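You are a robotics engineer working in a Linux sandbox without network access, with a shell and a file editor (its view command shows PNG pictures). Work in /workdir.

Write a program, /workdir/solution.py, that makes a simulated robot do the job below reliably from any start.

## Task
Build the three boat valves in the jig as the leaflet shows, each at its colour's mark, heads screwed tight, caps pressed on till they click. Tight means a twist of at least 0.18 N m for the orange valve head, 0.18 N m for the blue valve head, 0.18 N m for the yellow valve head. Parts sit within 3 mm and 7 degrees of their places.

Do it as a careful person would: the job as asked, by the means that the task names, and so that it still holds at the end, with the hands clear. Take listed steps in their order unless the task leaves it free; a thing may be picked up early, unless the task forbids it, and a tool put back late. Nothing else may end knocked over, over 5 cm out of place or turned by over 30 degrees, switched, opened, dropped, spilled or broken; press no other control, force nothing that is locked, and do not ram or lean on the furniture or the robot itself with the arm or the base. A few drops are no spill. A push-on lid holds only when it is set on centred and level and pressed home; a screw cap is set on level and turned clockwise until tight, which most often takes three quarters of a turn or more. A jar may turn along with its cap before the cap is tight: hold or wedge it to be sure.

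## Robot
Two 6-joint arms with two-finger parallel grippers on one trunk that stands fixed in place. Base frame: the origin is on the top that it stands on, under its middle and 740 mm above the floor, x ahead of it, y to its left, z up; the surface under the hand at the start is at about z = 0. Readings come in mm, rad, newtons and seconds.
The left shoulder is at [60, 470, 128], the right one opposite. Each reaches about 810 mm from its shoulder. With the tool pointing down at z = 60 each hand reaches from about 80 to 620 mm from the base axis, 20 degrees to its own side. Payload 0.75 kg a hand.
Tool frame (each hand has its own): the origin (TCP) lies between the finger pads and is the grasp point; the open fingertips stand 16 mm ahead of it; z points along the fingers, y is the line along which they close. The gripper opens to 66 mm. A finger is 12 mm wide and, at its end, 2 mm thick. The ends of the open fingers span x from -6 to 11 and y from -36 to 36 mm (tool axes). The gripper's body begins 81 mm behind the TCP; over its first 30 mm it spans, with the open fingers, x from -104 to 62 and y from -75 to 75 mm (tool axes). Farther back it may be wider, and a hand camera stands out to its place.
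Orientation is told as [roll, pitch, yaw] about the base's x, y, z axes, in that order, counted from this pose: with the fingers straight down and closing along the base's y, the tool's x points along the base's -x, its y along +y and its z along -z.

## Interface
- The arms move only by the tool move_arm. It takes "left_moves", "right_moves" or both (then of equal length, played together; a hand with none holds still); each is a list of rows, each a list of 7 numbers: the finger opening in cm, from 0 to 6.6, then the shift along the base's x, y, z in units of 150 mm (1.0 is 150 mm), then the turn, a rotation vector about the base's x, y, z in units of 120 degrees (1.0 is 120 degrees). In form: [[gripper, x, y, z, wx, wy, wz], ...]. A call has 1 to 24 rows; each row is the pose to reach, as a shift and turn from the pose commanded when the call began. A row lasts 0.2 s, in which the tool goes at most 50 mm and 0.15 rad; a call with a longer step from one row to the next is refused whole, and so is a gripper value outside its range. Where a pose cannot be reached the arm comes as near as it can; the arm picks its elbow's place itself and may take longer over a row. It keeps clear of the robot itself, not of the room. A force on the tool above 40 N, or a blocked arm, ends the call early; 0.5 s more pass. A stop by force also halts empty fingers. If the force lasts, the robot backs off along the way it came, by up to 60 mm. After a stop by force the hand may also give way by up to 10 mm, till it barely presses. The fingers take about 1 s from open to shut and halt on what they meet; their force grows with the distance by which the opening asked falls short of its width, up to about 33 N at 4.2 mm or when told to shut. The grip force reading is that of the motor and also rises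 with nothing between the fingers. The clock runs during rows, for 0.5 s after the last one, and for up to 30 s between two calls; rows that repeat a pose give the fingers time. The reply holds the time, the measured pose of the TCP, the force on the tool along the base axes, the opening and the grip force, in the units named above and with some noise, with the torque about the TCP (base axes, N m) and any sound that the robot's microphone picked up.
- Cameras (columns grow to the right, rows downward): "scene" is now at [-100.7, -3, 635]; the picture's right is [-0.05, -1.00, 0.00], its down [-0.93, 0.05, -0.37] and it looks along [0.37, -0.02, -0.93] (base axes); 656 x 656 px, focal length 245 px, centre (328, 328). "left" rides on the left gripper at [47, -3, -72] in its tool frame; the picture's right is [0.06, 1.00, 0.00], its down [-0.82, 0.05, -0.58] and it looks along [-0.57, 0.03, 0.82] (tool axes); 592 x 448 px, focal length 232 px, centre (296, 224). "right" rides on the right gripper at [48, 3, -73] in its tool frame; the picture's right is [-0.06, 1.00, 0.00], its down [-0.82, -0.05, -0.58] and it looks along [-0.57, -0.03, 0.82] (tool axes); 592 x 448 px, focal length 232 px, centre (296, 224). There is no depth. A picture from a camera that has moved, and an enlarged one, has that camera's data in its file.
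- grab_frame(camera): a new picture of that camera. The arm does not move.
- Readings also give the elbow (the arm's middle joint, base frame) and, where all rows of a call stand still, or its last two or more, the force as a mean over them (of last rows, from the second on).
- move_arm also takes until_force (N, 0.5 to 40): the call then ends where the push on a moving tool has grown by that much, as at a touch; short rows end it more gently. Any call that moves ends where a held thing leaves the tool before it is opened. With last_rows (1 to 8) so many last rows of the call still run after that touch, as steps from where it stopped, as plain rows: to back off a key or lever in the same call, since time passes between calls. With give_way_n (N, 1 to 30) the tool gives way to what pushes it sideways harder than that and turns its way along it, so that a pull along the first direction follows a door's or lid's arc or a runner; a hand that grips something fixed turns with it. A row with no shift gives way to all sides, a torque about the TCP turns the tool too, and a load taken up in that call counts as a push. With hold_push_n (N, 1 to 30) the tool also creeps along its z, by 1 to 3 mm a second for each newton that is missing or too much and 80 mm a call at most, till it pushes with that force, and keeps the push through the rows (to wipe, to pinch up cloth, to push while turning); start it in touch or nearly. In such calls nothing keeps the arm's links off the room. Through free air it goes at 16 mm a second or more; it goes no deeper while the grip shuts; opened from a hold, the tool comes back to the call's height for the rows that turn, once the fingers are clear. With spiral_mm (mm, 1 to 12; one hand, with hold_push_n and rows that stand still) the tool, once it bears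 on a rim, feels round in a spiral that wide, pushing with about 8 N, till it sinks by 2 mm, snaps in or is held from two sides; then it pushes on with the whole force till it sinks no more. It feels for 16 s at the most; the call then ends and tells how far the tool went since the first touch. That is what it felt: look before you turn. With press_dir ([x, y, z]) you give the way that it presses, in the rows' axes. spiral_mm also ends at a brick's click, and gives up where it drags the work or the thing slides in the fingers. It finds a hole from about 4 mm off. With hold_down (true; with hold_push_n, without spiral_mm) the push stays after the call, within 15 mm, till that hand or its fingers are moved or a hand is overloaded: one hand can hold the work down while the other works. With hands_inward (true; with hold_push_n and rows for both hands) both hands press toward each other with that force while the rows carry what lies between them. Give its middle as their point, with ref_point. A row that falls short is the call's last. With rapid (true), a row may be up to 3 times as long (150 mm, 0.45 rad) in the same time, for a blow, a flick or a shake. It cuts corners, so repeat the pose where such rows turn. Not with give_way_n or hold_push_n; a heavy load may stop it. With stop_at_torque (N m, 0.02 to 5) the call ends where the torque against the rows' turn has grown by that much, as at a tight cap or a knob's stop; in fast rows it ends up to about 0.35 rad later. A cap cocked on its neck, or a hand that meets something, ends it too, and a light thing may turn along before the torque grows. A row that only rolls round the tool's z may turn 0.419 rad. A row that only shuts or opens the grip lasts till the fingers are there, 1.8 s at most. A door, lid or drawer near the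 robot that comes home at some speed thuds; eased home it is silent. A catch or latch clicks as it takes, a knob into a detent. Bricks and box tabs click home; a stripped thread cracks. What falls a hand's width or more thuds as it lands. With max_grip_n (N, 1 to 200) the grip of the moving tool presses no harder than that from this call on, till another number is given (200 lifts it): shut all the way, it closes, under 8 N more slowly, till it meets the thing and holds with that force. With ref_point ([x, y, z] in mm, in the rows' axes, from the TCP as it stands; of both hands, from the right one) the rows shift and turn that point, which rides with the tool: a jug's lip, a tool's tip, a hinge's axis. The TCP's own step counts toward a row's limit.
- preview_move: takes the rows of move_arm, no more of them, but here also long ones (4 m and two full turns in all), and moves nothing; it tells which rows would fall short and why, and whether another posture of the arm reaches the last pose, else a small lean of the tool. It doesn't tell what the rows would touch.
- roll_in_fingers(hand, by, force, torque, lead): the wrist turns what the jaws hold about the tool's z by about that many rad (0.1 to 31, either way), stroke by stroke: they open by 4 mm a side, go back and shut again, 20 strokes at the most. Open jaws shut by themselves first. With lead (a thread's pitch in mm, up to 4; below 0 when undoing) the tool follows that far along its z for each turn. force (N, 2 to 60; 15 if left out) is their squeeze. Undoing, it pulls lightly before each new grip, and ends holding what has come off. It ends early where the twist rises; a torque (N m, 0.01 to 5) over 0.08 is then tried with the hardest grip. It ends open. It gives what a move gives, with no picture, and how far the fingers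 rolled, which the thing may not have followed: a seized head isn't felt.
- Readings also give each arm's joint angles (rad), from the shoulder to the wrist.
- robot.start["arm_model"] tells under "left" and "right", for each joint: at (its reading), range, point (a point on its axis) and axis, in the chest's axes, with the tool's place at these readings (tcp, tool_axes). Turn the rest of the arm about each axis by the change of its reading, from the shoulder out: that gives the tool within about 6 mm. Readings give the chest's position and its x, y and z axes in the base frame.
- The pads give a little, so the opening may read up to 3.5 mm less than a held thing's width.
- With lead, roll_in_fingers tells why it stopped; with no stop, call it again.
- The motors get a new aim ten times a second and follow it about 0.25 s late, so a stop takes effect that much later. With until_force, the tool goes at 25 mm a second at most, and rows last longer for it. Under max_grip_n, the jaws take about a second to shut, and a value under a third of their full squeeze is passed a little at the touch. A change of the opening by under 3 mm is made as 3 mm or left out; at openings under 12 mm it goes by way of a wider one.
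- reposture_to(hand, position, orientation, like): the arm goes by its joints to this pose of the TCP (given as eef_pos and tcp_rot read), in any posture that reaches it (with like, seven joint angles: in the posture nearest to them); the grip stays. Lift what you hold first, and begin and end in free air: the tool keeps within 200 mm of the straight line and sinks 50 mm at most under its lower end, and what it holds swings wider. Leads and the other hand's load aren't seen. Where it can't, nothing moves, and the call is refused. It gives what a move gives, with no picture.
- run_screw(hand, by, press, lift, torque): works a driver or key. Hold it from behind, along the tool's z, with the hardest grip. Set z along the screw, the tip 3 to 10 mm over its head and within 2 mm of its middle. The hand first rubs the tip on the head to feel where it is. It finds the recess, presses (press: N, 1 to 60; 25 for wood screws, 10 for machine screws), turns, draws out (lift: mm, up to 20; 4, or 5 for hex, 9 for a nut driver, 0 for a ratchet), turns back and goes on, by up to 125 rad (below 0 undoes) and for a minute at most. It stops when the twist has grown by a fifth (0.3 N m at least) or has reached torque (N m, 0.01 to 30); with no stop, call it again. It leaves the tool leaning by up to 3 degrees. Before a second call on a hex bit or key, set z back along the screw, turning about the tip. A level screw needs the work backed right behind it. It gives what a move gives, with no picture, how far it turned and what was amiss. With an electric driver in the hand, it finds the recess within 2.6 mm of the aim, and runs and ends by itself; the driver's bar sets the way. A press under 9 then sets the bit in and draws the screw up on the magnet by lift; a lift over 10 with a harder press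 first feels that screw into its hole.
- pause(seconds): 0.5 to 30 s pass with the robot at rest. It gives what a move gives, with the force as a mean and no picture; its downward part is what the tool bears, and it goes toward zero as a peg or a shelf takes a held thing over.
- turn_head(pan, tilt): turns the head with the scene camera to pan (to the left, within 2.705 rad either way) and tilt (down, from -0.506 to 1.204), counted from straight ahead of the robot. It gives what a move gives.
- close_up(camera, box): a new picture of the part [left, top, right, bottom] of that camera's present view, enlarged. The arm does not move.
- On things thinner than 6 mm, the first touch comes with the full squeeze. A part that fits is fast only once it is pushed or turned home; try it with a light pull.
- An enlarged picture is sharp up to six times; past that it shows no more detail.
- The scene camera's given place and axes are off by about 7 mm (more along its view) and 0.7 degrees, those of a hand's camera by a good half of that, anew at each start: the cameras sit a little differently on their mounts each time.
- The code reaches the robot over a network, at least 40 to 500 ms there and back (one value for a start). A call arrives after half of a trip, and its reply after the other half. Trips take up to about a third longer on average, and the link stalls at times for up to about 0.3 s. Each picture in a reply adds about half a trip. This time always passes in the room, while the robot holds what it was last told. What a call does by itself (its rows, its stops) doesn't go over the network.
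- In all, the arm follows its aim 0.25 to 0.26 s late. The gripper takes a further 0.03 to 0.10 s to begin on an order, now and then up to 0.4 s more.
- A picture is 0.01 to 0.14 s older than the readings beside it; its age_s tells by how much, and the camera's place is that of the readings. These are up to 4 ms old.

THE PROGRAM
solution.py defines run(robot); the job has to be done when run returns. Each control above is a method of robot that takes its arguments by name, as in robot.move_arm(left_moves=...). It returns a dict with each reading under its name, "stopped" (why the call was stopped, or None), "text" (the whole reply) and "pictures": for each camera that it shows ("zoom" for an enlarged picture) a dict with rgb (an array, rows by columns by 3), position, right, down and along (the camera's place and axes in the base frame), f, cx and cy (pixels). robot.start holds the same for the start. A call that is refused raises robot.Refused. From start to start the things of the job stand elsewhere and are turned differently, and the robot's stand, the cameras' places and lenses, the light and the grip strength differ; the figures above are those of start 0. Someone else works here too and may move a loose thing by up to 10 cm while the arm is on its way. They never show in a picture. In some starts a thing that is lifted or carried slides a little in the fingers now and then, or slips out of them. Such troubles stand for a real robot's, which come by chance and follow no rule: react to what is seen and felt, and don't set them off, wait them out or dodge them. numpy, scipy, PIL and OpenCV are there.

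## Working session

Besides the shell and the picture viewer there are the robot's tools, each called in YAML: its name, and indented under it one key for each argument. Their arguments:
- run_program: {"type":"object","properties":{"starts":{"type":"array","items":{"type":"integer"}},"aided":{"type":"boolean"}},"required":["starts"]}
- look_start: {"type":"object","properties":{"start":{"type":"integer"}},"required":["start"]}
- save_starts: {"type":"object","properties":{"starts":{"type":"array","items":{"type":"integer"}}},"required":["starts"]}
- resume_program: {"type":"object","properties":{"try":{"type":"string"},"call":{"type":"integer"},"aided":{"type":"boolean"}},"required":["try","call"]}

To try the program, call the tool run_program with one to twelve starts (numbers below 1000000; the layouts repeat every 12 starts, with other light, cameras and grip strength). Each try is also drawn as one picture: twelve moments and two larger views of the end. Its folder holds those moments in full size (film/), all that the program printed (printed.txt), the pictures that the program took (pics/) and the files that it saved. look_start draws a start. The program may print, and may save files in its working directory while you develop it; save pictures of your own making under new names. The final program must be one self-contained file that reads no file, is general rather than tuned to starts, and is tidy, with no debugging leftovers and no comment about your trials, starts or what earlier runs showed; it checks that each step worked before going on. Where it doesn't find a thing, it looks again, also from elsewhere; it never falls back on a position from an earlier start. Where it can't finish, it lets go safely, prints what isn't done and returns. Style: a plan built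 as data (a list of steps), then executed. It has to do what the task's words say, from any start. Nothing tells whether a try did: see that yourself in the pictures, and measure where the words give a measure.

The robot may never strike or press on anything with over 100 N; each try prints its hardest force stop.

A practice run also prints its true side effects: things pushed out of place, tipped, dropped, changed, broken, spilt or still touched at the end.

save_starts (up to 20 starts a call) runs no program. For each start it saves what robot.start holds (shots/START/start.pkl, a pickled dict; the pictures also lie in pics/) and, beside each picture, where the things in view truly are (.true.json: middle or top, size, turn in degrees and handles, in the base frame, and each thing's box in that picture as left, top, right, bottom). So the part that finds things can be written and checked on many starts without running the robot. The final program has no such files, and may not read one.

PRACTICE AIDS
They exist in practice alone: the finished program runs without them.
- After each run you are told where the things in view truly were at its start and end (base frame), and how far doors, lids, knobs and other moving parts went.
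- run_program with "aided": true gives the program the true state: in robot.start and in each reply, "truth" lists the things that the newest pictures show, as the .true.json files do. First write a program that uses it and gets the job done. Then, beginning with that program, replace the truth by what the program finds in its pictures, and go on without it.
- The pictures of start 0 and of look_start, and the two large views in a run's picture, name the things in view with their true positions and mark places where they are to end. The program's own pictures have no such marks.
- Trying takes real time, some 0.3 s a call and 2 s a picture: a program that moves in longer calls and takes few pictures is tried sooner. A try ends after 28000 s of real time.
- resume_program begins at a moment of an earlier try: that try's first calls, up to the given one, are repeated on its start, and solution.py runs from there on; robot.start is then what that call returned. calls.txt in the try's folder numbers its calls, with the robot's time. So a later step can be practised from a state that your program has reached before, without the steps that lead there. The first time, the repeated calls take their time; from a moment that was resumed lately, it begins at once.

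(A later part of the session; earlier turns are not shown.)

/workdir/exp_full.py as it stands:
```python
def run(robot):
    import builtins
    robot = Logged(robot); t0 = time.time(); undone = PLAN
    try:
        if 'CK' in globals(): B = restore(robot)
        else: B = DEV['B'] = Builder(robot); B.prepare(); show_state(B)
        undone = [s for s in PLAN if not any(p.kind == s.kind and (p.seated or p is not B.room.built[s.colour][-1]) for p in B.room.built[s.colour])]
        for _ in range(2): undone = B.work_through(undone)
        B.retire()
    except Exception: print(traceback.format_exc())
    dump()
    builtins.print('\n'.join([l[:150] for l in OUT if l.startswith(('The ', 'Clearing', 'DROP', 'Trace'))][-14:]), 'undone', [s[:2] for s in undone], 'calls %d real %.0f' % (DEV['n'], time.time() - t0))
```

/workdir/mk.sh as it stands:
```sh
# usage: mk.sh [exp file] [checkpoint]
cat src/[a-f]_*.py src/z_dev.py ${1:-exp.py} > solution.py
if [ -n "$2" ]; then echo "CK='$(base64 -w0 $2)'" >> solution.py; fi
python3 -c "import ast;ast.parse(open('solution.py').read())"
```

```bash
cd /workdir && cat src/f_work.py
```

```text
# ------------------------------------------------------------------ fetching parts

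# How a part is held: its width there, the fingertips' height on it, the pads' height when the fingers
# lie across it, the squeeze, and how far beside its axis the fingers meet.
# A seal is taken by its wall, so that it stays round.
Hold = namedtuple("Hold", "width tips across squeeze aside")
HOLDS = {
    "base": Hold(34.8, 23.5, 33.0, 25, 0.0),
    "poppet": Hold(12.0, 18.0, 16.0, 15, 0.0),
    "seal": Hold(5.0, 2.5, 4.0, 15, 21.0),
    "head": Hold(48.6, 3.5, 8.0, 25, 0.0),
    "cap": Hold(35.0, 4.0, 8.0, 12, 0.0),
}
PAD_MIDDLE, PAD_DEPTH = 2.8, 4.0
HOVER = 60.0
SAG = 16.0              # how far a hand may sink under its way on a long swing
TURNS = np.arange(-11, 13) * 15 * DEG
SLANTS = np.arange(-48, 49, 8) * DEG
TOPPLES = 52 * DEG      # a part that leans by less than this falls upright


def tips_at(height, yaw, forward=PAD_MIDDLE):
    """The tool's pose with the fingertips this high over the origin."""
    return upright(0, 0, height, yaw) @ POINT_DOWN @ frame((-forward, 0, -TIP_AHEAD))


def leaning(yaw, lean):
    return frame(axes=turn((0, 0, yaw)) @ turn((0, -lean, 0)))


def grips_on(part, most_lean):
    """Tool poses that hold a part, as (cost, pose) pairs. The fingers close across the part's axis and
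    not far from level; the less they lean away from that axis, the better."""
    hold, tilt = HOLDS[part.kind], tilt_of(part.pose)
    seat = frame(part.pose[:3, 3]) @ leaning(heading(part.pose[:3, 2]), -tilt)
    points, floor = hand_points(hold.width), max(part.points[:, 2].min(), 0)
    for yaw in TURNS[np.abs(np.sin(tilt) * np.sin(TURNS)) < (0.7 if part.kind == "seal" else 0.4)]:
        leans = wrap(np.arctan2(np.sin(tilt) * np.cos(yaw), np.cos(tilt)) + SLANTS)
        for lean in leans[np.abs(leans) < most_lean]:
            height = np.interp(abs(lean), (0, np.pi / 2), (hold.tips + PAD_DEPTH, hold.across))
            tool = seat @ lifted(leaning(yaw, lean), height) @ tips_at(-PAD_DEPTH, 0) @ frame((0, -hold.aside, 0))
            sunk = floor + 2.4 - carry(tool, points)[:, 2].min()
            if sunk < 4:
                yield 30 * abs(lean) + 10 * abs(tool[2, 1]), lifted(tool, max(sunk, 0))


def ways_to_stand(arm, spot):
    """Tool poses that stand the held part on a spot, as (cost, pose) pairs. A part that is held too far
    askew for that is left to fall upright, or else is laid on its side."""
    lean, level = np.arctan2(arm.held[0, 2], -arm.held[2, 2]), inverse(arm.held)
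    side = np.sign(lean) * np.pi / 2
    rests = [lean - np.clip(lean, -slant, slant) for slant in SLANTS[-4:]] + [side] * int(abs(lean - side) < SLANTS[-1])
    for rest in set(rests):
        tool = frame(axes=turn(-rest * level[:3, 1])) @ level
        tool = lifted(tool, -carry(tool @ arm.held, part_points(arm.part.kind))[:, 2].min())
        cost = 30 * abs(rest) if abs(rest) < TOPPLES else 50 + 100 * abs(rest - side)
        if rest == 0 or carry(tool, hand_points(arm.width))[:, 2].min() > 0:
            yield from ((cost, spot @ upright(0, 0, 0, yaw) @ tool) for yaw in TURNS)


def opening_for(kind):
    return min(HOLDS[kind].width + 18, OPEN)


def holds_on(arm):
    return arm.part is not None and abs(arm.width - HOLDS[arm.part.kind].width) < 3.5


def awkwardness(posture):
    return abs(posture[5]) + 10 * max(0.9 - posture[2], 0)


class Handler(Observer):
    """Moves the arms about the room, and picks parts up and puts them down."""

    lost, side_seen = None, 0.0

    def travel(self, arm, posture, **options):
        """Swings an arm to a posture, as low as there is room for."""
        points = hand_points(arm.opening)
        if arm.part:
            points = np.vstack([hand_points(arm.width), carry(arm.held, part_points(arm.part.kind))])

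        def raised(joints, height):
            tool = lifted(arm.forward(joints + arm.offsets), height)
            for pull in (0, 0.06, 0.12, 0.2, 0.3):
                found = arm.posture_for(frame((*(pull * (arm.shoulder - tool[:2, 3])), 0)) @ tool)
                if found is not None:
                    return np.r_[found[:5], joints[5] + wrap(found[5] - joints[5])]
            return joints

        def room_on(path):
            samples = np.vstack([np.linspace(a, b, int(np.abs(b - a).max() / 0.06) + 2)[1:]
                                 for a, b in zip([arm.joints] + path, path)])
            tools = [arm.forward(joints + arm.offsets) for joints in samples]
            clouds = (carry(lifted(tool, -min(apart(tool, tools[0]) / 6, SAG)), points) for tool in tools)
            return min(min(self.room.clearance(cloud), cloud[:, 2].min() - 18) for cloud in clouds)
        if posture is None:
            raise Trouble(f"the {arm.side} hand cannot reach there")
        best = None
        for height in (0, 30, 60, 110, 170):
            path = [raised(arm.joints, height), raised(posture, height), posture] if height else [posture]
            room = room_on(path)
            if best is None or room > best[0] + 2:
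                best = room, path
            if room > 14:
                break
        note("travel", arm.side, "%.0f" % best[0], len(best[1]))
        arm.follow(best[1], pace=30 if arm.part else 40, **options)

    def park(self, arm):
        posture = arm.posture_for(upright(*(arm.shoulder + (270, 0)), 230) @ POINT_DOWN)
        if np.abs(posture - arm.joints).max() > 0.1:
            self.travel(arm, posture)

    def make_way_for(self, arm):
        for other in self.arms:
            if other is not arm:
                self.park(other)

    def calibrate(self, arm):
        """Finds how the arm and its camera truly stand, from its own fingers and views of the jig."""
        sign, fingers, learnt = np.sign(arm.shoulder[1]), self.learn_fingers(arm), 0
        for x, y, z, yaw, lean in ((-30, 90, 190, -0.6, 0), (-20, 110, 100, 0.1, 0), (40, 170, 100, -2.0, 0),
                                   (0, 260, 130, -1.5, 0.5), (70, 140, 130, -2.9, 0.0), (-50, 150, 90, -0.9, 0)):
            view = self.calibration.jig @ upright(x, sign * y, z, sign * yaw) @ nudge([0, 0, 0, 0, -lean, 0]) @ POINT_DOWN
            for pull in np.arange(0, 0.5, 0.04):
                goal = frame((*(pull * (arm.shoulder - view[:2, 3])), 0)) @ view
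                posture = arm.posture_for(goal)
                if posture is not None and self.room.clearance(carry(goal, hand_points(OPEN))) > 25:
                    self.travel(arm, posture, rests=3)
                    fingers = fingers or self.learn_fingers(arm)
                    shot = self.hand_shot(arm)
                    learnt += self.learn_jig(shot, jig_near(shot, self.calibration.jig, self.room.pocket_of))
                    break
        self.park(arm)
        if learnt < 3 or not fingers:
            raise Trouble(f"the {arm.side} hand could not be calibrated")

    def roomy(self, arm, options, opening, without=(), hover=HOVER):
        """Of some (cost, tool pose) pairs, the poses that the arm reaches clear of the room, the best first."""
        points, found = hand_points(opening), []
        for cost, tool in options:
            posture = arm.posture_for(lifted(tool, hover))
            room = 0 if posture is None else self.room.clearance(carry(tool, points), without)
            if room > 1.5:
                found.append((cost + max(12 - room, 0) + awkwardness(posture), tool))
        return by_cost(found)

    def choose(self, arm, *terms, **more):
        """The best of the roomy tool poses that is clear of the robot itself, or None."""
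        tools = self.roomy(arm, *terms, **more)
        if tools:
            self.make_way_for(arm)
        return next(filter(arm.allows, tools[:8] + tools[8::3]), None)

    def pick(self, arm, part, grip):
        """Picks a part up with the tool at about this pose."""
        hold, standing = HOLDS[part.kind], part.standing
        grip = frame(-carry(part.pose, (0, 0, hold.across))) @ grip

        def tool(height):
            return lifted(frame(carry(part.pose, (0, 0, hold.across))) @ grip, height)

        def look():
            if not (self.measure_standing if standing else self.measure_lying)(self.hand_shot(arm), part):
                self.room.misses.append(part.pose)
                self.lost = part
                raise Trouble(f"the {part} is not where it was")
        arm.opening = opening_for(part.kind)
        self.travel(arm, arm.posture_for(tool(HOVER)), rests=2)
        look()
        depth = part.points[:, 2].max() - carry(tool(0), (PAD_MIDDLE, 0, TIP_AHEAD))[2]
        arm.slide(tool(max(depth + 8, 16)), rests=2)
        look()
        if arm.land(tool(0), 1.8) > 2.5:
            raise Trouble(f"the fingers do not get round the {part}")
        arm.grip(0.0, hold.squeeze)
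        note("gripped", arm.width, arm.reading("grip_force"))
        arm.held = inverse(arm.tool) @ part.pose
        arm.held[1, 3] -= carry(arm.held, (0, 0, hold.across))[1] - hold.aside
        arm.part = part
        if not holds_on(arm) or (self.measure_held(self.hand_shot(arm), arm) > 6 and standing):
            arm.part, self.lost = None, part
            raise Trouble(f"the fingers missed the {part}")
        note("tips", carry(inverse(arm.held), (PAD_MIDDLE, 0, TIP_AHEAD)))
        self.room.take(part)
        part.score = 1.0
        arm.rise(48)

    def hover(self, arm, tool, height):
        """Brings the hand to some height over a pose."""
        self.travel(arm, arm.posture_for(lifted(tool, height + 12 + SAG)))
        arm.slide(lifted(tool, height), rests=2)

    @staticmethod
    def let_go(arm, pose, margin):
        """Leaves the held part at a pose."""
        part, arm.part = arm.part, None
        part.pose = pose
        arm.grip(min(HOLDS[part.kind].width + margin, OPEN))
        arm.rise(35)

    def free_spots(self, arm, taker):
        """Places on the table where the held part could be left for the taker, the best first."""
        options, tried = [], []
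        for place in np.mgrid[45:520:15.0, -405:406:15.0].reshape(2, -1).T:
            spot = upright(*place)
            room = self.room.clearance(np.array([[*place, 1.0]])) - RADIUS[arm.part.kind]
            near, far = sorted((arm.distance_to(spot), taker.distance_to(spot)))
            if room > 12 and arm.distance_to(spot) < 600 and far < 700:
                cramped = 2 * max(40 - room, 0) + max(160 - np.linalg.norm(place), 0) + max(240 - near, 0)
                options.append((2 * cramped + max(far - 450, 0) + 100 * (far > 560) + apart(spot, arm.tool) / 10, spot))
        for spot in by_cost(options):
            if all(apart(spot, other) > 28 for other in tried):
                tried.append(spot)
                yield spot

    def put_down(self, arm, taker):
        """Stands the held part on the table where the taker can pick it up."""
        part, opening = arm.part, opening_for(arm.part.kind)
        shot = self.table_shot((-100, 650), (-420, 420))
        shot.hide([Part(part.kind, part.colour, arm.tool @ arm.held, 1)])
        self.take_in([shot])
        for spot in self.free_spots(arm, taker):
            grips = grips_on(Part(part.kind, part.colour, spot, 1), DEG if taker is arm else np.pi)
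            tool = self.choose(arm, ways_to_stand(arm, spot), opening, hover=47 + SAG)
            if tool is not None and self.roomy(taker, grips, opening):
                break
        else:
            raise Trouble(f"there is no room to set the {part} down")
        note("spot", spot[:2, 3], tilt_of(tool @ arm.held) / DEG)
        self.hover(arm, tool, 35)
        arm.slide(lifted(tool, 9), pace=6)
        arm.press(lifted(tool, -4), 5, 2.0)
        pose = arm.tool @ arm.held
        self.let_go(arm, on_table(pose), 14)
        if tilt_of(pose) < 20 * DEG:
            self.room.put(part)
        else:
            self.lost = part

    def fitters(self, colour):
        """The arms that can work on a valve, the nearer first."""
        pocket = self.room.pocket(colour)
        arms = sorted(self.arms, key=lambda arm: arm.distance_to(pocket))
        return arms[:1] + [arm for arm in arms[1:] if arm.distance_to(pocket) < 545]

    def examine(self, kind, colour, place):
        """Looks closely at a place for a part that may lie there anyhow, each time from another side."""
        spot, self.side_seen = upright(*place[:2], 25), self.side_seen + 2.4
        views = [(30 * abs(slant) + 2 * np.cos(yaw - self.side_seen), spot @ leaning(yaw, slant) @ tips_at(85, 0, 22))
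                 for yaw in TURNS[::2] for slant in SLANTS[2:-2:2]]
        for arm in sorted(self.arms, key=lambda arm: abs(arm.distance_to(spot) - 350)):
            view = self.choose(arm, views, OPEN, hover=25)
            if view is not None:
                arm.opening, shots = OPEN, []
                self.travel(arm, arm.posture_for(view))
                for aside in (-30, 30):
                    arm.slide(view @ frame((0, aside, 0)), rests=3)
                    shots.append(self.hand_shot(arm))
                part = self.find_lying(shots, kind, colour, place)
                if part is not None:
                    self.room.put(part)
                    shots[0].hide([part])
                    self.take_in(shots[:1])
                return

    def look_around(self):
        """Looks over the table from many sides, with the arms in ever other places. Yields after each look."""
        for bearing in (0.0, 0.7, -0.7, 1.4, -1.4):
            for arm in self.arms:
                angle = -np.sign(arm.shoulder[1]) * bearing
                posture = arm.posture_for(upright(*arm.shoulder, 210, angle) @ frame((300, 0, 0)) @ POINT_DOWN)
                if posture is not None:
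                    self.make_way_for(arm)
                    self.travel(arm, posture, rests=3)
                    self.take_in([self.hand_shot(arm)])
                    self.survey(afresh=False)
                    yield

    def search(self, kind, colour):
        """Looks for a part where it was lost, at patches of its colour, on the jig and all round.
        Yields after each look."""
        examined = []

        def look_at(places):
            for place in places:
                if all(np.linalg.norm(place[:2] - other[:2]) > 45 for other in examined):
                    examined.append(place)
                    self.examine(kind, colour, place)
                    yield

        def patches():
            return [place for shade, place in self.room.patches if shade == colour]
        if self.lost:
            nearby = [(apart(frame(place), self.lost.pose), place) for place in patches()]
            yield from look_at(by_cost(nearby + [(100, self.lost.pose[:3, 3])]))
        yield from look_at(patches())
        for _ in self.look_around():
            yield
            yield from look_at(patches())
        yield from look_at(self.room.pocket(valve)[:3, 3] for valve in COLOURS)

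    def candidates(self, kind, valve):
        """The loose parts that may serve for a valve. Searches while there is no likely one,
< truncated lines 309-356 >
...teps in which it goes down, the push that
# sets it on, and how far short it may stop. A head catches on its thread at a touch, and would lift the base.
Setting = namedtuple("Setting", "above within step push short")
SETTINGS = {
    "base": Setting(2.0, 1.2, 2.0, 7, 2.2),
    "poppet": Setting(2.0, 1.1, 2.5, 6, 3.5),
    "seal": Setting(4.0, 0.8, 1.2, 5, 3.5),
    "head": Setting(6.0, 0.8, 1.2, 6, 10.0),
    "cap": Setting(2.0, 1.2, 2.5, 7, 3.5),
}
SEAL_SPAN = 39.0        # the opening at which both fingertips stand on a seal
HOME_PUSH = 32.0
SCREW_PUSH = 5.0
TWIST = 0.3
WRIST_RANGE = 2.6


class Builder(Handler):
    """The steps of the leaflet."""

    upset = False

    def set_on(self, arm, colour, fussy):
        """Sets the held part on its valve, or a base into its pocket. When fussy, it will not
        do so with a part that has slid in the fingers."""
        part, kind, setting = arm.part, arm.part.kind, SETTINGS[arm.part.kind]
        entry = lifted(self.room.pocket(colour), ENTRY[kind])
        options = [(0, entry @ upright(0, 0, 0, yaw) @ inverse(arm.held)) for yaw in ([0, np.pi] if kind == "base" else TURNS)]
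        over = self.choose(arm, options, opening_for(kind), self.room.built[colour], hover=28 + SAG)
        if over is None:
            raise Trouble(f"there is no room to set the {part} on")
        self.hover(arm, over, 16)
        shot = self.hand_shot(arm)
        if self.measure_held(shot, arm) > (1.2 if fussy else 5):
            raise Trouble(f"the {part} has slid in the fingers")
        foot = self.measure_valve(shot, colour)
        spin = yaw_of(inverse(foot) @ part.pose)
        foot = foot @ upright(0, 0, 0, spin - wrap(spin, np.pi) if kind == "base" else spin)

        def tool(height):
            return foot @ frame((0, 0, height)) @ inverse(arm.held)
        arm.land(tool(ENTRY[kind] + setting.above), setting.within)
        arm.clicked, lowest = False, REST[kind] - 1
        if kind == "seal":      # the inner fingertip has to stay above the neck
            lowest = max(lowest, NECK_TOP + 1.2 - carry(inverse(arm.held), (PAD_MIDDLE, 0, TIP_AHEAD))[2])
        left = arm.press(tool(lowest), setting.push, setting.step)
        note("set", part, left)
        if left > setting.short:
            raise Trouble(f"the {part} does not go into place")
        self.let_go(arm, lifted(self.room.pocket(colour), REST[kind]), 8)
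        self.room.built[colour].append(part)
        part.seated = kind == "cap" and arm.clicked

    def hover_empty(self, arm, colour, tool, opening):
        """Brings the empty hand to 20 mm over a pose that is given from a valve's foot."""
        self.make_way_for(arm)
        arm.opening = opening
        goal = frame(self.room.pocket(colour)[:3, 3]) @ tool
        posture = arm.posture_for(lifted(goal, 32))
        if posture is None or apart(arm.tool, goal) > 40:
            self.hover(arm, goal, 20)
        else:
            arm.follow([posture])
            arm.slide(lifted(goal, 20), rests=2)

    def centre(self, arm, colour):
        """Grips a valve round its foot from two sides, which straightens a base or a seal that hangs askew."""
        square = yaw_of(self.calibration.jig)
        for offset in (-45 * DEG, 45 * DEG):
            yaw = self.across(arm, colour) + offset
            yaw -= wrap(yaw - square, np.pi / 2)
            self.hover_empty(arm, colour, tips_at(NECK_TOP + 6, yaw), OPEN)
            foot = self.measure_pocket(self.hand_shot(arm), colour)
            arm.land(frame(foot[:3, 3]) @ tips_at(14, yaw), 1.2)
            arm.grip(0.0, 10)
            note("centre", arm.width, stack(foot[:3, 3]))
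            arm.grip(OPEN)
            note("centred", arm.width, stack(foot[:3, 3]))
            arm.rise(55)

    def inspect(self, arm, colour, part):
        """Looks at a part of a valve from where the hand is, and from other sides before it is given up.
        Returns the valve's foot and the part's pose over it, both in the base frame's axes."""
        pocket, foot = self.room.pocket(colour), None
        for attempt in range(5):
            if attempt == 3:
                self.centre(arm, colour)
            if attempt or apart(arm.tool, pocket) > 40:
                top = ENTRY[part.kind] + HEIGHT[part.kind]
                self.hover_empty(arm, colour, tips_at(top, self.across(arm, colour) + (attempt + 1) % 3 - 1), 50)
            shot = self.hand_shot(arm)
            try:
                foot = self.measure_valve(shot, colour)
            except Trouble:
                continue
            top = np.eye(4) if part.kind == "base" else self.measure_top(shot, part, foot)
            if top is not None:
                level = foot @ upright(0, 0, 0, -yaw_of(foot))
                top = inverse(level) @ foot @ top
                part.pose = frame(pocket[:3, 3]) @ top
                return level, top
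        if foot is None and part.kind != "base":
            raise Askew(f"the {colour} valve is not in its pocket")
        self.room.built[colour].remove(part)
        self.lost = part
        raise Trouble(f"the {part} is not where it was set")

    def across(self, arm, colour):
        """The turn at which the fingers stand in line with the arm's reach, over a valve."""
        return arm.toward(self.room.pocket(colour)[:3, 3]) - arm.clockwise * np.pi / 2

    def check_seat(self, arm, colour, part):
        if self.inspect(arm, colour, part)[1][2, 3] > SEAT[part.kind] + 6:
            raise Askew(f"the {part} is not down in its place")
        part.seated = True

    def seat_seal(self, arm, colour, seal):
        """Presses the seal down the neck with both fingertips. One that hangs askew is first pressed level,
        with the fingertips along its slant."""
        yaw, home, levelled = self.across(arm, colour), False, False
        for _ in range(8):
            self.hover_empty(arm, colour, tips_at(REST["seal"] + HEIGHT["seal"], yaw), SEAL_SPAN)
            foot, ring = self.inspect(arm, colour, seal)
            askew = tilt_of(ring) > 12 * DEG
            seal.seated = ring[2, 3] < SEAT["seal"] + 2.2 and not askew or ring[2, 3] < REST["seal"] - 2 and home
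            if seal.seated:
                return
            *aside, top = carry(ring, (0, 0, HEIGHT["seal"]))
            twist = wrap(np.arctan2(-aside[0], aside[1]) - yaw, np.pi)
            note("seal", np.array(aside), top, twist / DEG)
            if np.hypot(*aside) > 1.4 and abs(twist) > 30 * DEG:
                yaw = arm.toward(foot[:3, 3]) + wrap(yaw + twist - arm.toward(foot[:3, 3]), np.pi)
                continue
            foot, levelled = foot @ frame((*np.multiply(aside, 0.45), 0)), askew and not levelled
            arm.land(foot @ tips_at(top + 21 * tilt_of(ring) + 2, yaw), 0.8)
            goal, push = (REST["seal"] - 2, 12) if levelled else (SEAT["seal"] - 1, HOME_PUSH)
            left = arm.press(foot @ tips_at(goal + HEIGHT["seal"], yaw), push)
            home = not levelled and abs(left) < 1.8 and arm.width < SEAL_SPAN + 1.6
            note("pushed", seal, left, arm.clicked)
            arm.grip(SEAL_SPAN + 12)
            arm.rise(35)
        raise Trouble(f"the {colour} valve's seal does not go down")

    def press_cap(self, arm, colour, cap):
        """Presses on the cap with both fingertips till it clicks."""
        yaw = self.across(arm, colour)
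        self.hover_empty(arm, colour, tips_at(REST["cap"] + HEIGHT["cap"], yaw), 14.0)
        foot, lid = self.inspect(arm, colour, cap)
        if cap.seated:
            return
        foot = foot @ frame((*lid[:2, 3], 0))
        arm.slide(foot @ tips_at(lid[2, 3] + HEIGHT["cap"] + 7, yaw), pace=4)
        arm.clicked = False
        left = arm.press(foot @ tips_at(SEAT["cap"] + HEIGHT["cap"] - 4, yaw), HOME_PUSH, 2.0, till_click=True)
        note("pushed", cap, left, arm.clicked)
        arm.rise(25)
        cap.seated = arm.clicked
        if not cap.seated:
            raise Trouble(f"the {cap} does not click")

    def screw_head(self, arm, colour, head):
        """Turns the head clockwise, stroke by stroke, till it is tight. The hand bears down meanwhile,
        which keeps the base in its pocket. A hand that is thrown off centre takes a new grip to tighten."""
        tips, idle, snug = HOLDS["head"].tips, [], False
        start = tips_at(REST["head"] + tips + 10, self.across(arm, colour), 0)
        self.hover_empty(arm, colour, start, opening_for("head"))
        for _ in range(8):
            arm.roll(-WRIST_RANGE - arm.clockwise * arm.joints[5])
            foot, top = self.inspect(arm, colour, head)
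            arm.land(foot @ tips_at(max(top[2, 3], SEAT["head"]) + tips + 1, yaw_of(arm.tool), 0), 1.2)
            start = arm.joints[5]  # dev
            snug, tight = snug or self.run_down(arm, idle), False
            if snug and apart(arm.tool, foot) < 3:
                snug, tight = False, self.tighten(arm, np.median(idle or [0.07]))
            note("stroke", abs(arm.joints[5] - start), arm.tool[:3, 3] - foot[:3, 3], arm.reading("torque"), force(arm))
            arm.grip(opening_for("head"))
            arm.rise(25)
            head.seated = tight and self.inspect(arm, colour, head)[1][2, 3] < SEAT["head"] + 2.5
            if head.seated:
                return
        raise Trouble(f"the {head} does not screw down tight")

    @staticmethod
    def run_down(arm, idle):
        """One stroke with a light grip. Returns whether the head resists; if not, notes the idle twist."""
        arm.grip(0.0, 15)
        try:
            arm.roll(2 * WRIST_RANGE - 0.4, 0.13, SCREW_PUSH, stop_at_torque=0.12)
        except Stopped:
            return True
        idle.append(arm.reading("torque")[2])
        return False

    @staticmethod
    def tighten(arm, idle):
        """Winds the wrist up against the head with the hardest grip. Returns whether the twist was reached."""
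        arm.grip(0.0)
        width, twist = arm.width, 0.0
        for _ in range(24):
            arm.roll(0.04 if twist < 0.1 else 0.02, push=SCREW_PUSH)
            note("tighten %.3f %.2f %.2f %.1f" % (arm.aim[5] - arm.joints[5], arm.reading("torque")[2], idle, arm.width), arm.tool[:3, 3], force(arm))
            twist = arm.reading("torque")[2] - idle
            if twist > TWIST or arm.width < width - 0.8 or arm.clockwise * arm.joints[5] > WRIST_RANGE + 0.3:
                break
        arm.roll(-abs(arm.aim[5] - arm.joints[5]))
        return twist > TWIST

    def prepare(self):
        for arm in self.arms:
            self.park(arm)
        self.find_jig()
        self.survey()
        for arm in self.arms:
            self.calibrate(arm)
        self.survey()

    def note_losses(self, colour):
        """Notes where a part has left the fingers. One that fell right on its valve may sit there well enough."""
        for arm in self.arms:
            if arm.part and not holds_on(arm):
                part, arm.part = arm.part, None
                part.pose = arm.tool @ arm.held
                if apart(part.pose, self.room.pocket(colour)) < 8:
                    self.room.built[colour].append(part)
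                else:
                    self.lost = part

    def clear_hands(self):
        """Frees the hands and takes them out of the way."""
        for arm in self.arms:
            if holds_on(arm):
                arm.rise(20)
                self.put_down(arm, arm)
            elif arm.tool[2, 3] < 150:
                arm.part = None
                arm.grip(min(arm.width + 8, OPEN))
                arm.rise(40)
            arm.part = None
            self.park(arm)

    def retire(self):
        """Ends the work with the hands empty and clear. What cannot be put down elsewhere is lowered where it is."""
        for attempt in range(3):
            try:
                for arm in self.arms:
                    if attempt and holds_on(arm):
                        arm.press(lifted(arm.tool, -arm.tool[2, 3]), 5, 4.0)
                        self.let_go(arm, arm.tool @ arm.held, 14)
                return self.clear_hands()
            except Trouble as trouble:
                print(f"Clearing the hands: {trouble}")

    def carry_out(self, step):
        """Does one step of the plan, trying again after trouble. Returns whether it is done."""
        built, askew = self.room.built[step.colour], False
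        for attempt in range(10):
            checkpoint(self)
            try:
                if self.upset:
                    self.clear_hands()
                    self.survey()
                    self.upset = False
                arm = self.fitters(step.colour)[0]
                if askew:
                    self.centre(arm, step.colour)
                if step.kind not in [part.kind for part in built]:
                    arm = self.fetch(step.kind, step.colour)
                    self.set_on(arm, step.colour, fussy=attempt < 5)
                step.finish(self, arm, step.colour, next(part for part in built if part.kind == step.kind))
                return True
            except Trouble as trouble:
                print(f"The {step.colour} valve's {step.kind}, attempt {attempt + 1}: {trouble}")
                self.upset, askew = True, isinstance(trouble, Askew)
                self.note_losses(step.colour)
                if isinstance(trouble, Missing):
                    break
        return False

    def work_through(self, steps):
        """Does steps in their order, but none on a valve whose step before is not done. Returns those left."""
        left = []
        for step in steps:
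            note("=====", step.kind, step.colour)
            if step.colour in [other.colour for other in left] or not self.carry_out(step):
                left.append(step)
        return left


# ------------------------------------------------------------------ the plan

# A step fetches a part and sets it on the valve of a colour, unless it is there already; then it finishes
# the part off and checks it. A poppet lies loose, so it is checked again just before the head hides it.
Step = namedtuple("Step", "kind colour finish")
ROUNDS = [
    [("base", Builder.check_seat)],
    [("poppet", Builder.check_seat)],
    [("seal", Builder.seat_seal)],
    [("poppet", Builder.check_seat), ("head", Builder.screw_head)],
    [("cap", Builder.press_cap)],
    [("cap", Builder.check_seat)],
]
PLAN = [Step(kind, colour, finish) for jobs in ROUNDS for colour in COLOURS for kind, finish in jobs]


def run(robot):
    builder, undone = Builder(robot), PLAN
    try:
        builder.prepare()
        for _ in range(2):
            undone = builder.work_through(undone)
    except Trouble as trouble:
        print(f"The work cannot begin: {trouble}")
    builder.retire()
    for step in undone:
        print(f"Not done: the {step.colour} valve's {step.kind}")
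    if not undone:
        print("All three valves are built.")
```

```bash
cd /workdir && sed -n 262,325p src/f_work.py
```

```text
                    arm.slide(view @ frame((0, aside, 0)), rests=3)
                    shots.append(self.hand_shot(arm))
                part = self.find_lying(shots, kind, colour, place)
                if part is not None:
                    self.room.put(part)
                    shots[0].hide([part])
                    self.take_in(shots[:1])
                return

    def look_around(self):
        """Looks over the table from many sides, with the arms in ever other places. Yields after each look."""
        for bearing in (0.0, 0.7, -0.7, 1.4, -1.4):
            for arm in self.arms:
                angle = -np.sign(arm.shoulder[1]) * bearing
                posture = arm.posture_for(upright(*arm.shoulder, 210, angle) @ frame((300, 0, 0)) @ POINT_DOWN)
                if posture is not None:
                    self.make_way_for(arm)
                    self.travel(arm, posture, rests=3)
                    self.take_in([self.hand_shot(arm)])
                    self.survey(afresh=False)
                    yield

    def search(self, kind, colour):
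        """Looks for a part where it was lost, at patches of its colour, on the jig and all round.
        Yields after each look."""
        examined = []

        def look_at(places):
            for place in places:
                if all(np.linalg.norm(place[:2] - other[:2]) > 45 for other in examined):
                    examined.append(place)
                    self.examine(kind, colour, place)
                    yield

        def patches():
            return [place for shade, place in self.room.patches if shade == colour]
        if self.lost:
            nearby = [(apart(frame(place), self.lost.pose), place) for place in patches()]
            yield from look_at(by_cost(nearby + [(100, self.lost.pose[:3, 3])]))
        yield from look_at(patches())
        for _ in self.look_around():
            yield
            yield from look_at(patches())
        yield from look_at(self.room.pocket(valve)[:3, 3] for valve in COLOURS)

    def candidates(self, kind, valve):
        """The loose parts that may serve for a valve. Searches while there is no likely one,
        or a lost one is not accounted for. Those that lie amiss come before all others."""
        colour = {"poppet": "white", "seal": "black"}.get(kind, valve)
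        lacking = sum(all(part.kind != kind for part in built) for built in self.room.built.values())
        needed = lacking if self.lost and colour != valve else 1

        def known():
            return [part for part in self.room.loose if (part.kind, part.colour) == (kind, colour)]

        def likely():
            return [part for part in known() if part.likely]
        if len(likely()) < needed:
            for _ in self.search(kind, colour):
                if len(likely()) >= needed:
                    break
        if not known():
            raise Missing(f"no {kind} for the {valve} valve is to be seen")
        amiss = [part for part in likely() if not part.standing]
```

```bash
cd /workdir && sh mk.sh exp_full.py && echo built
```

```text
built
```

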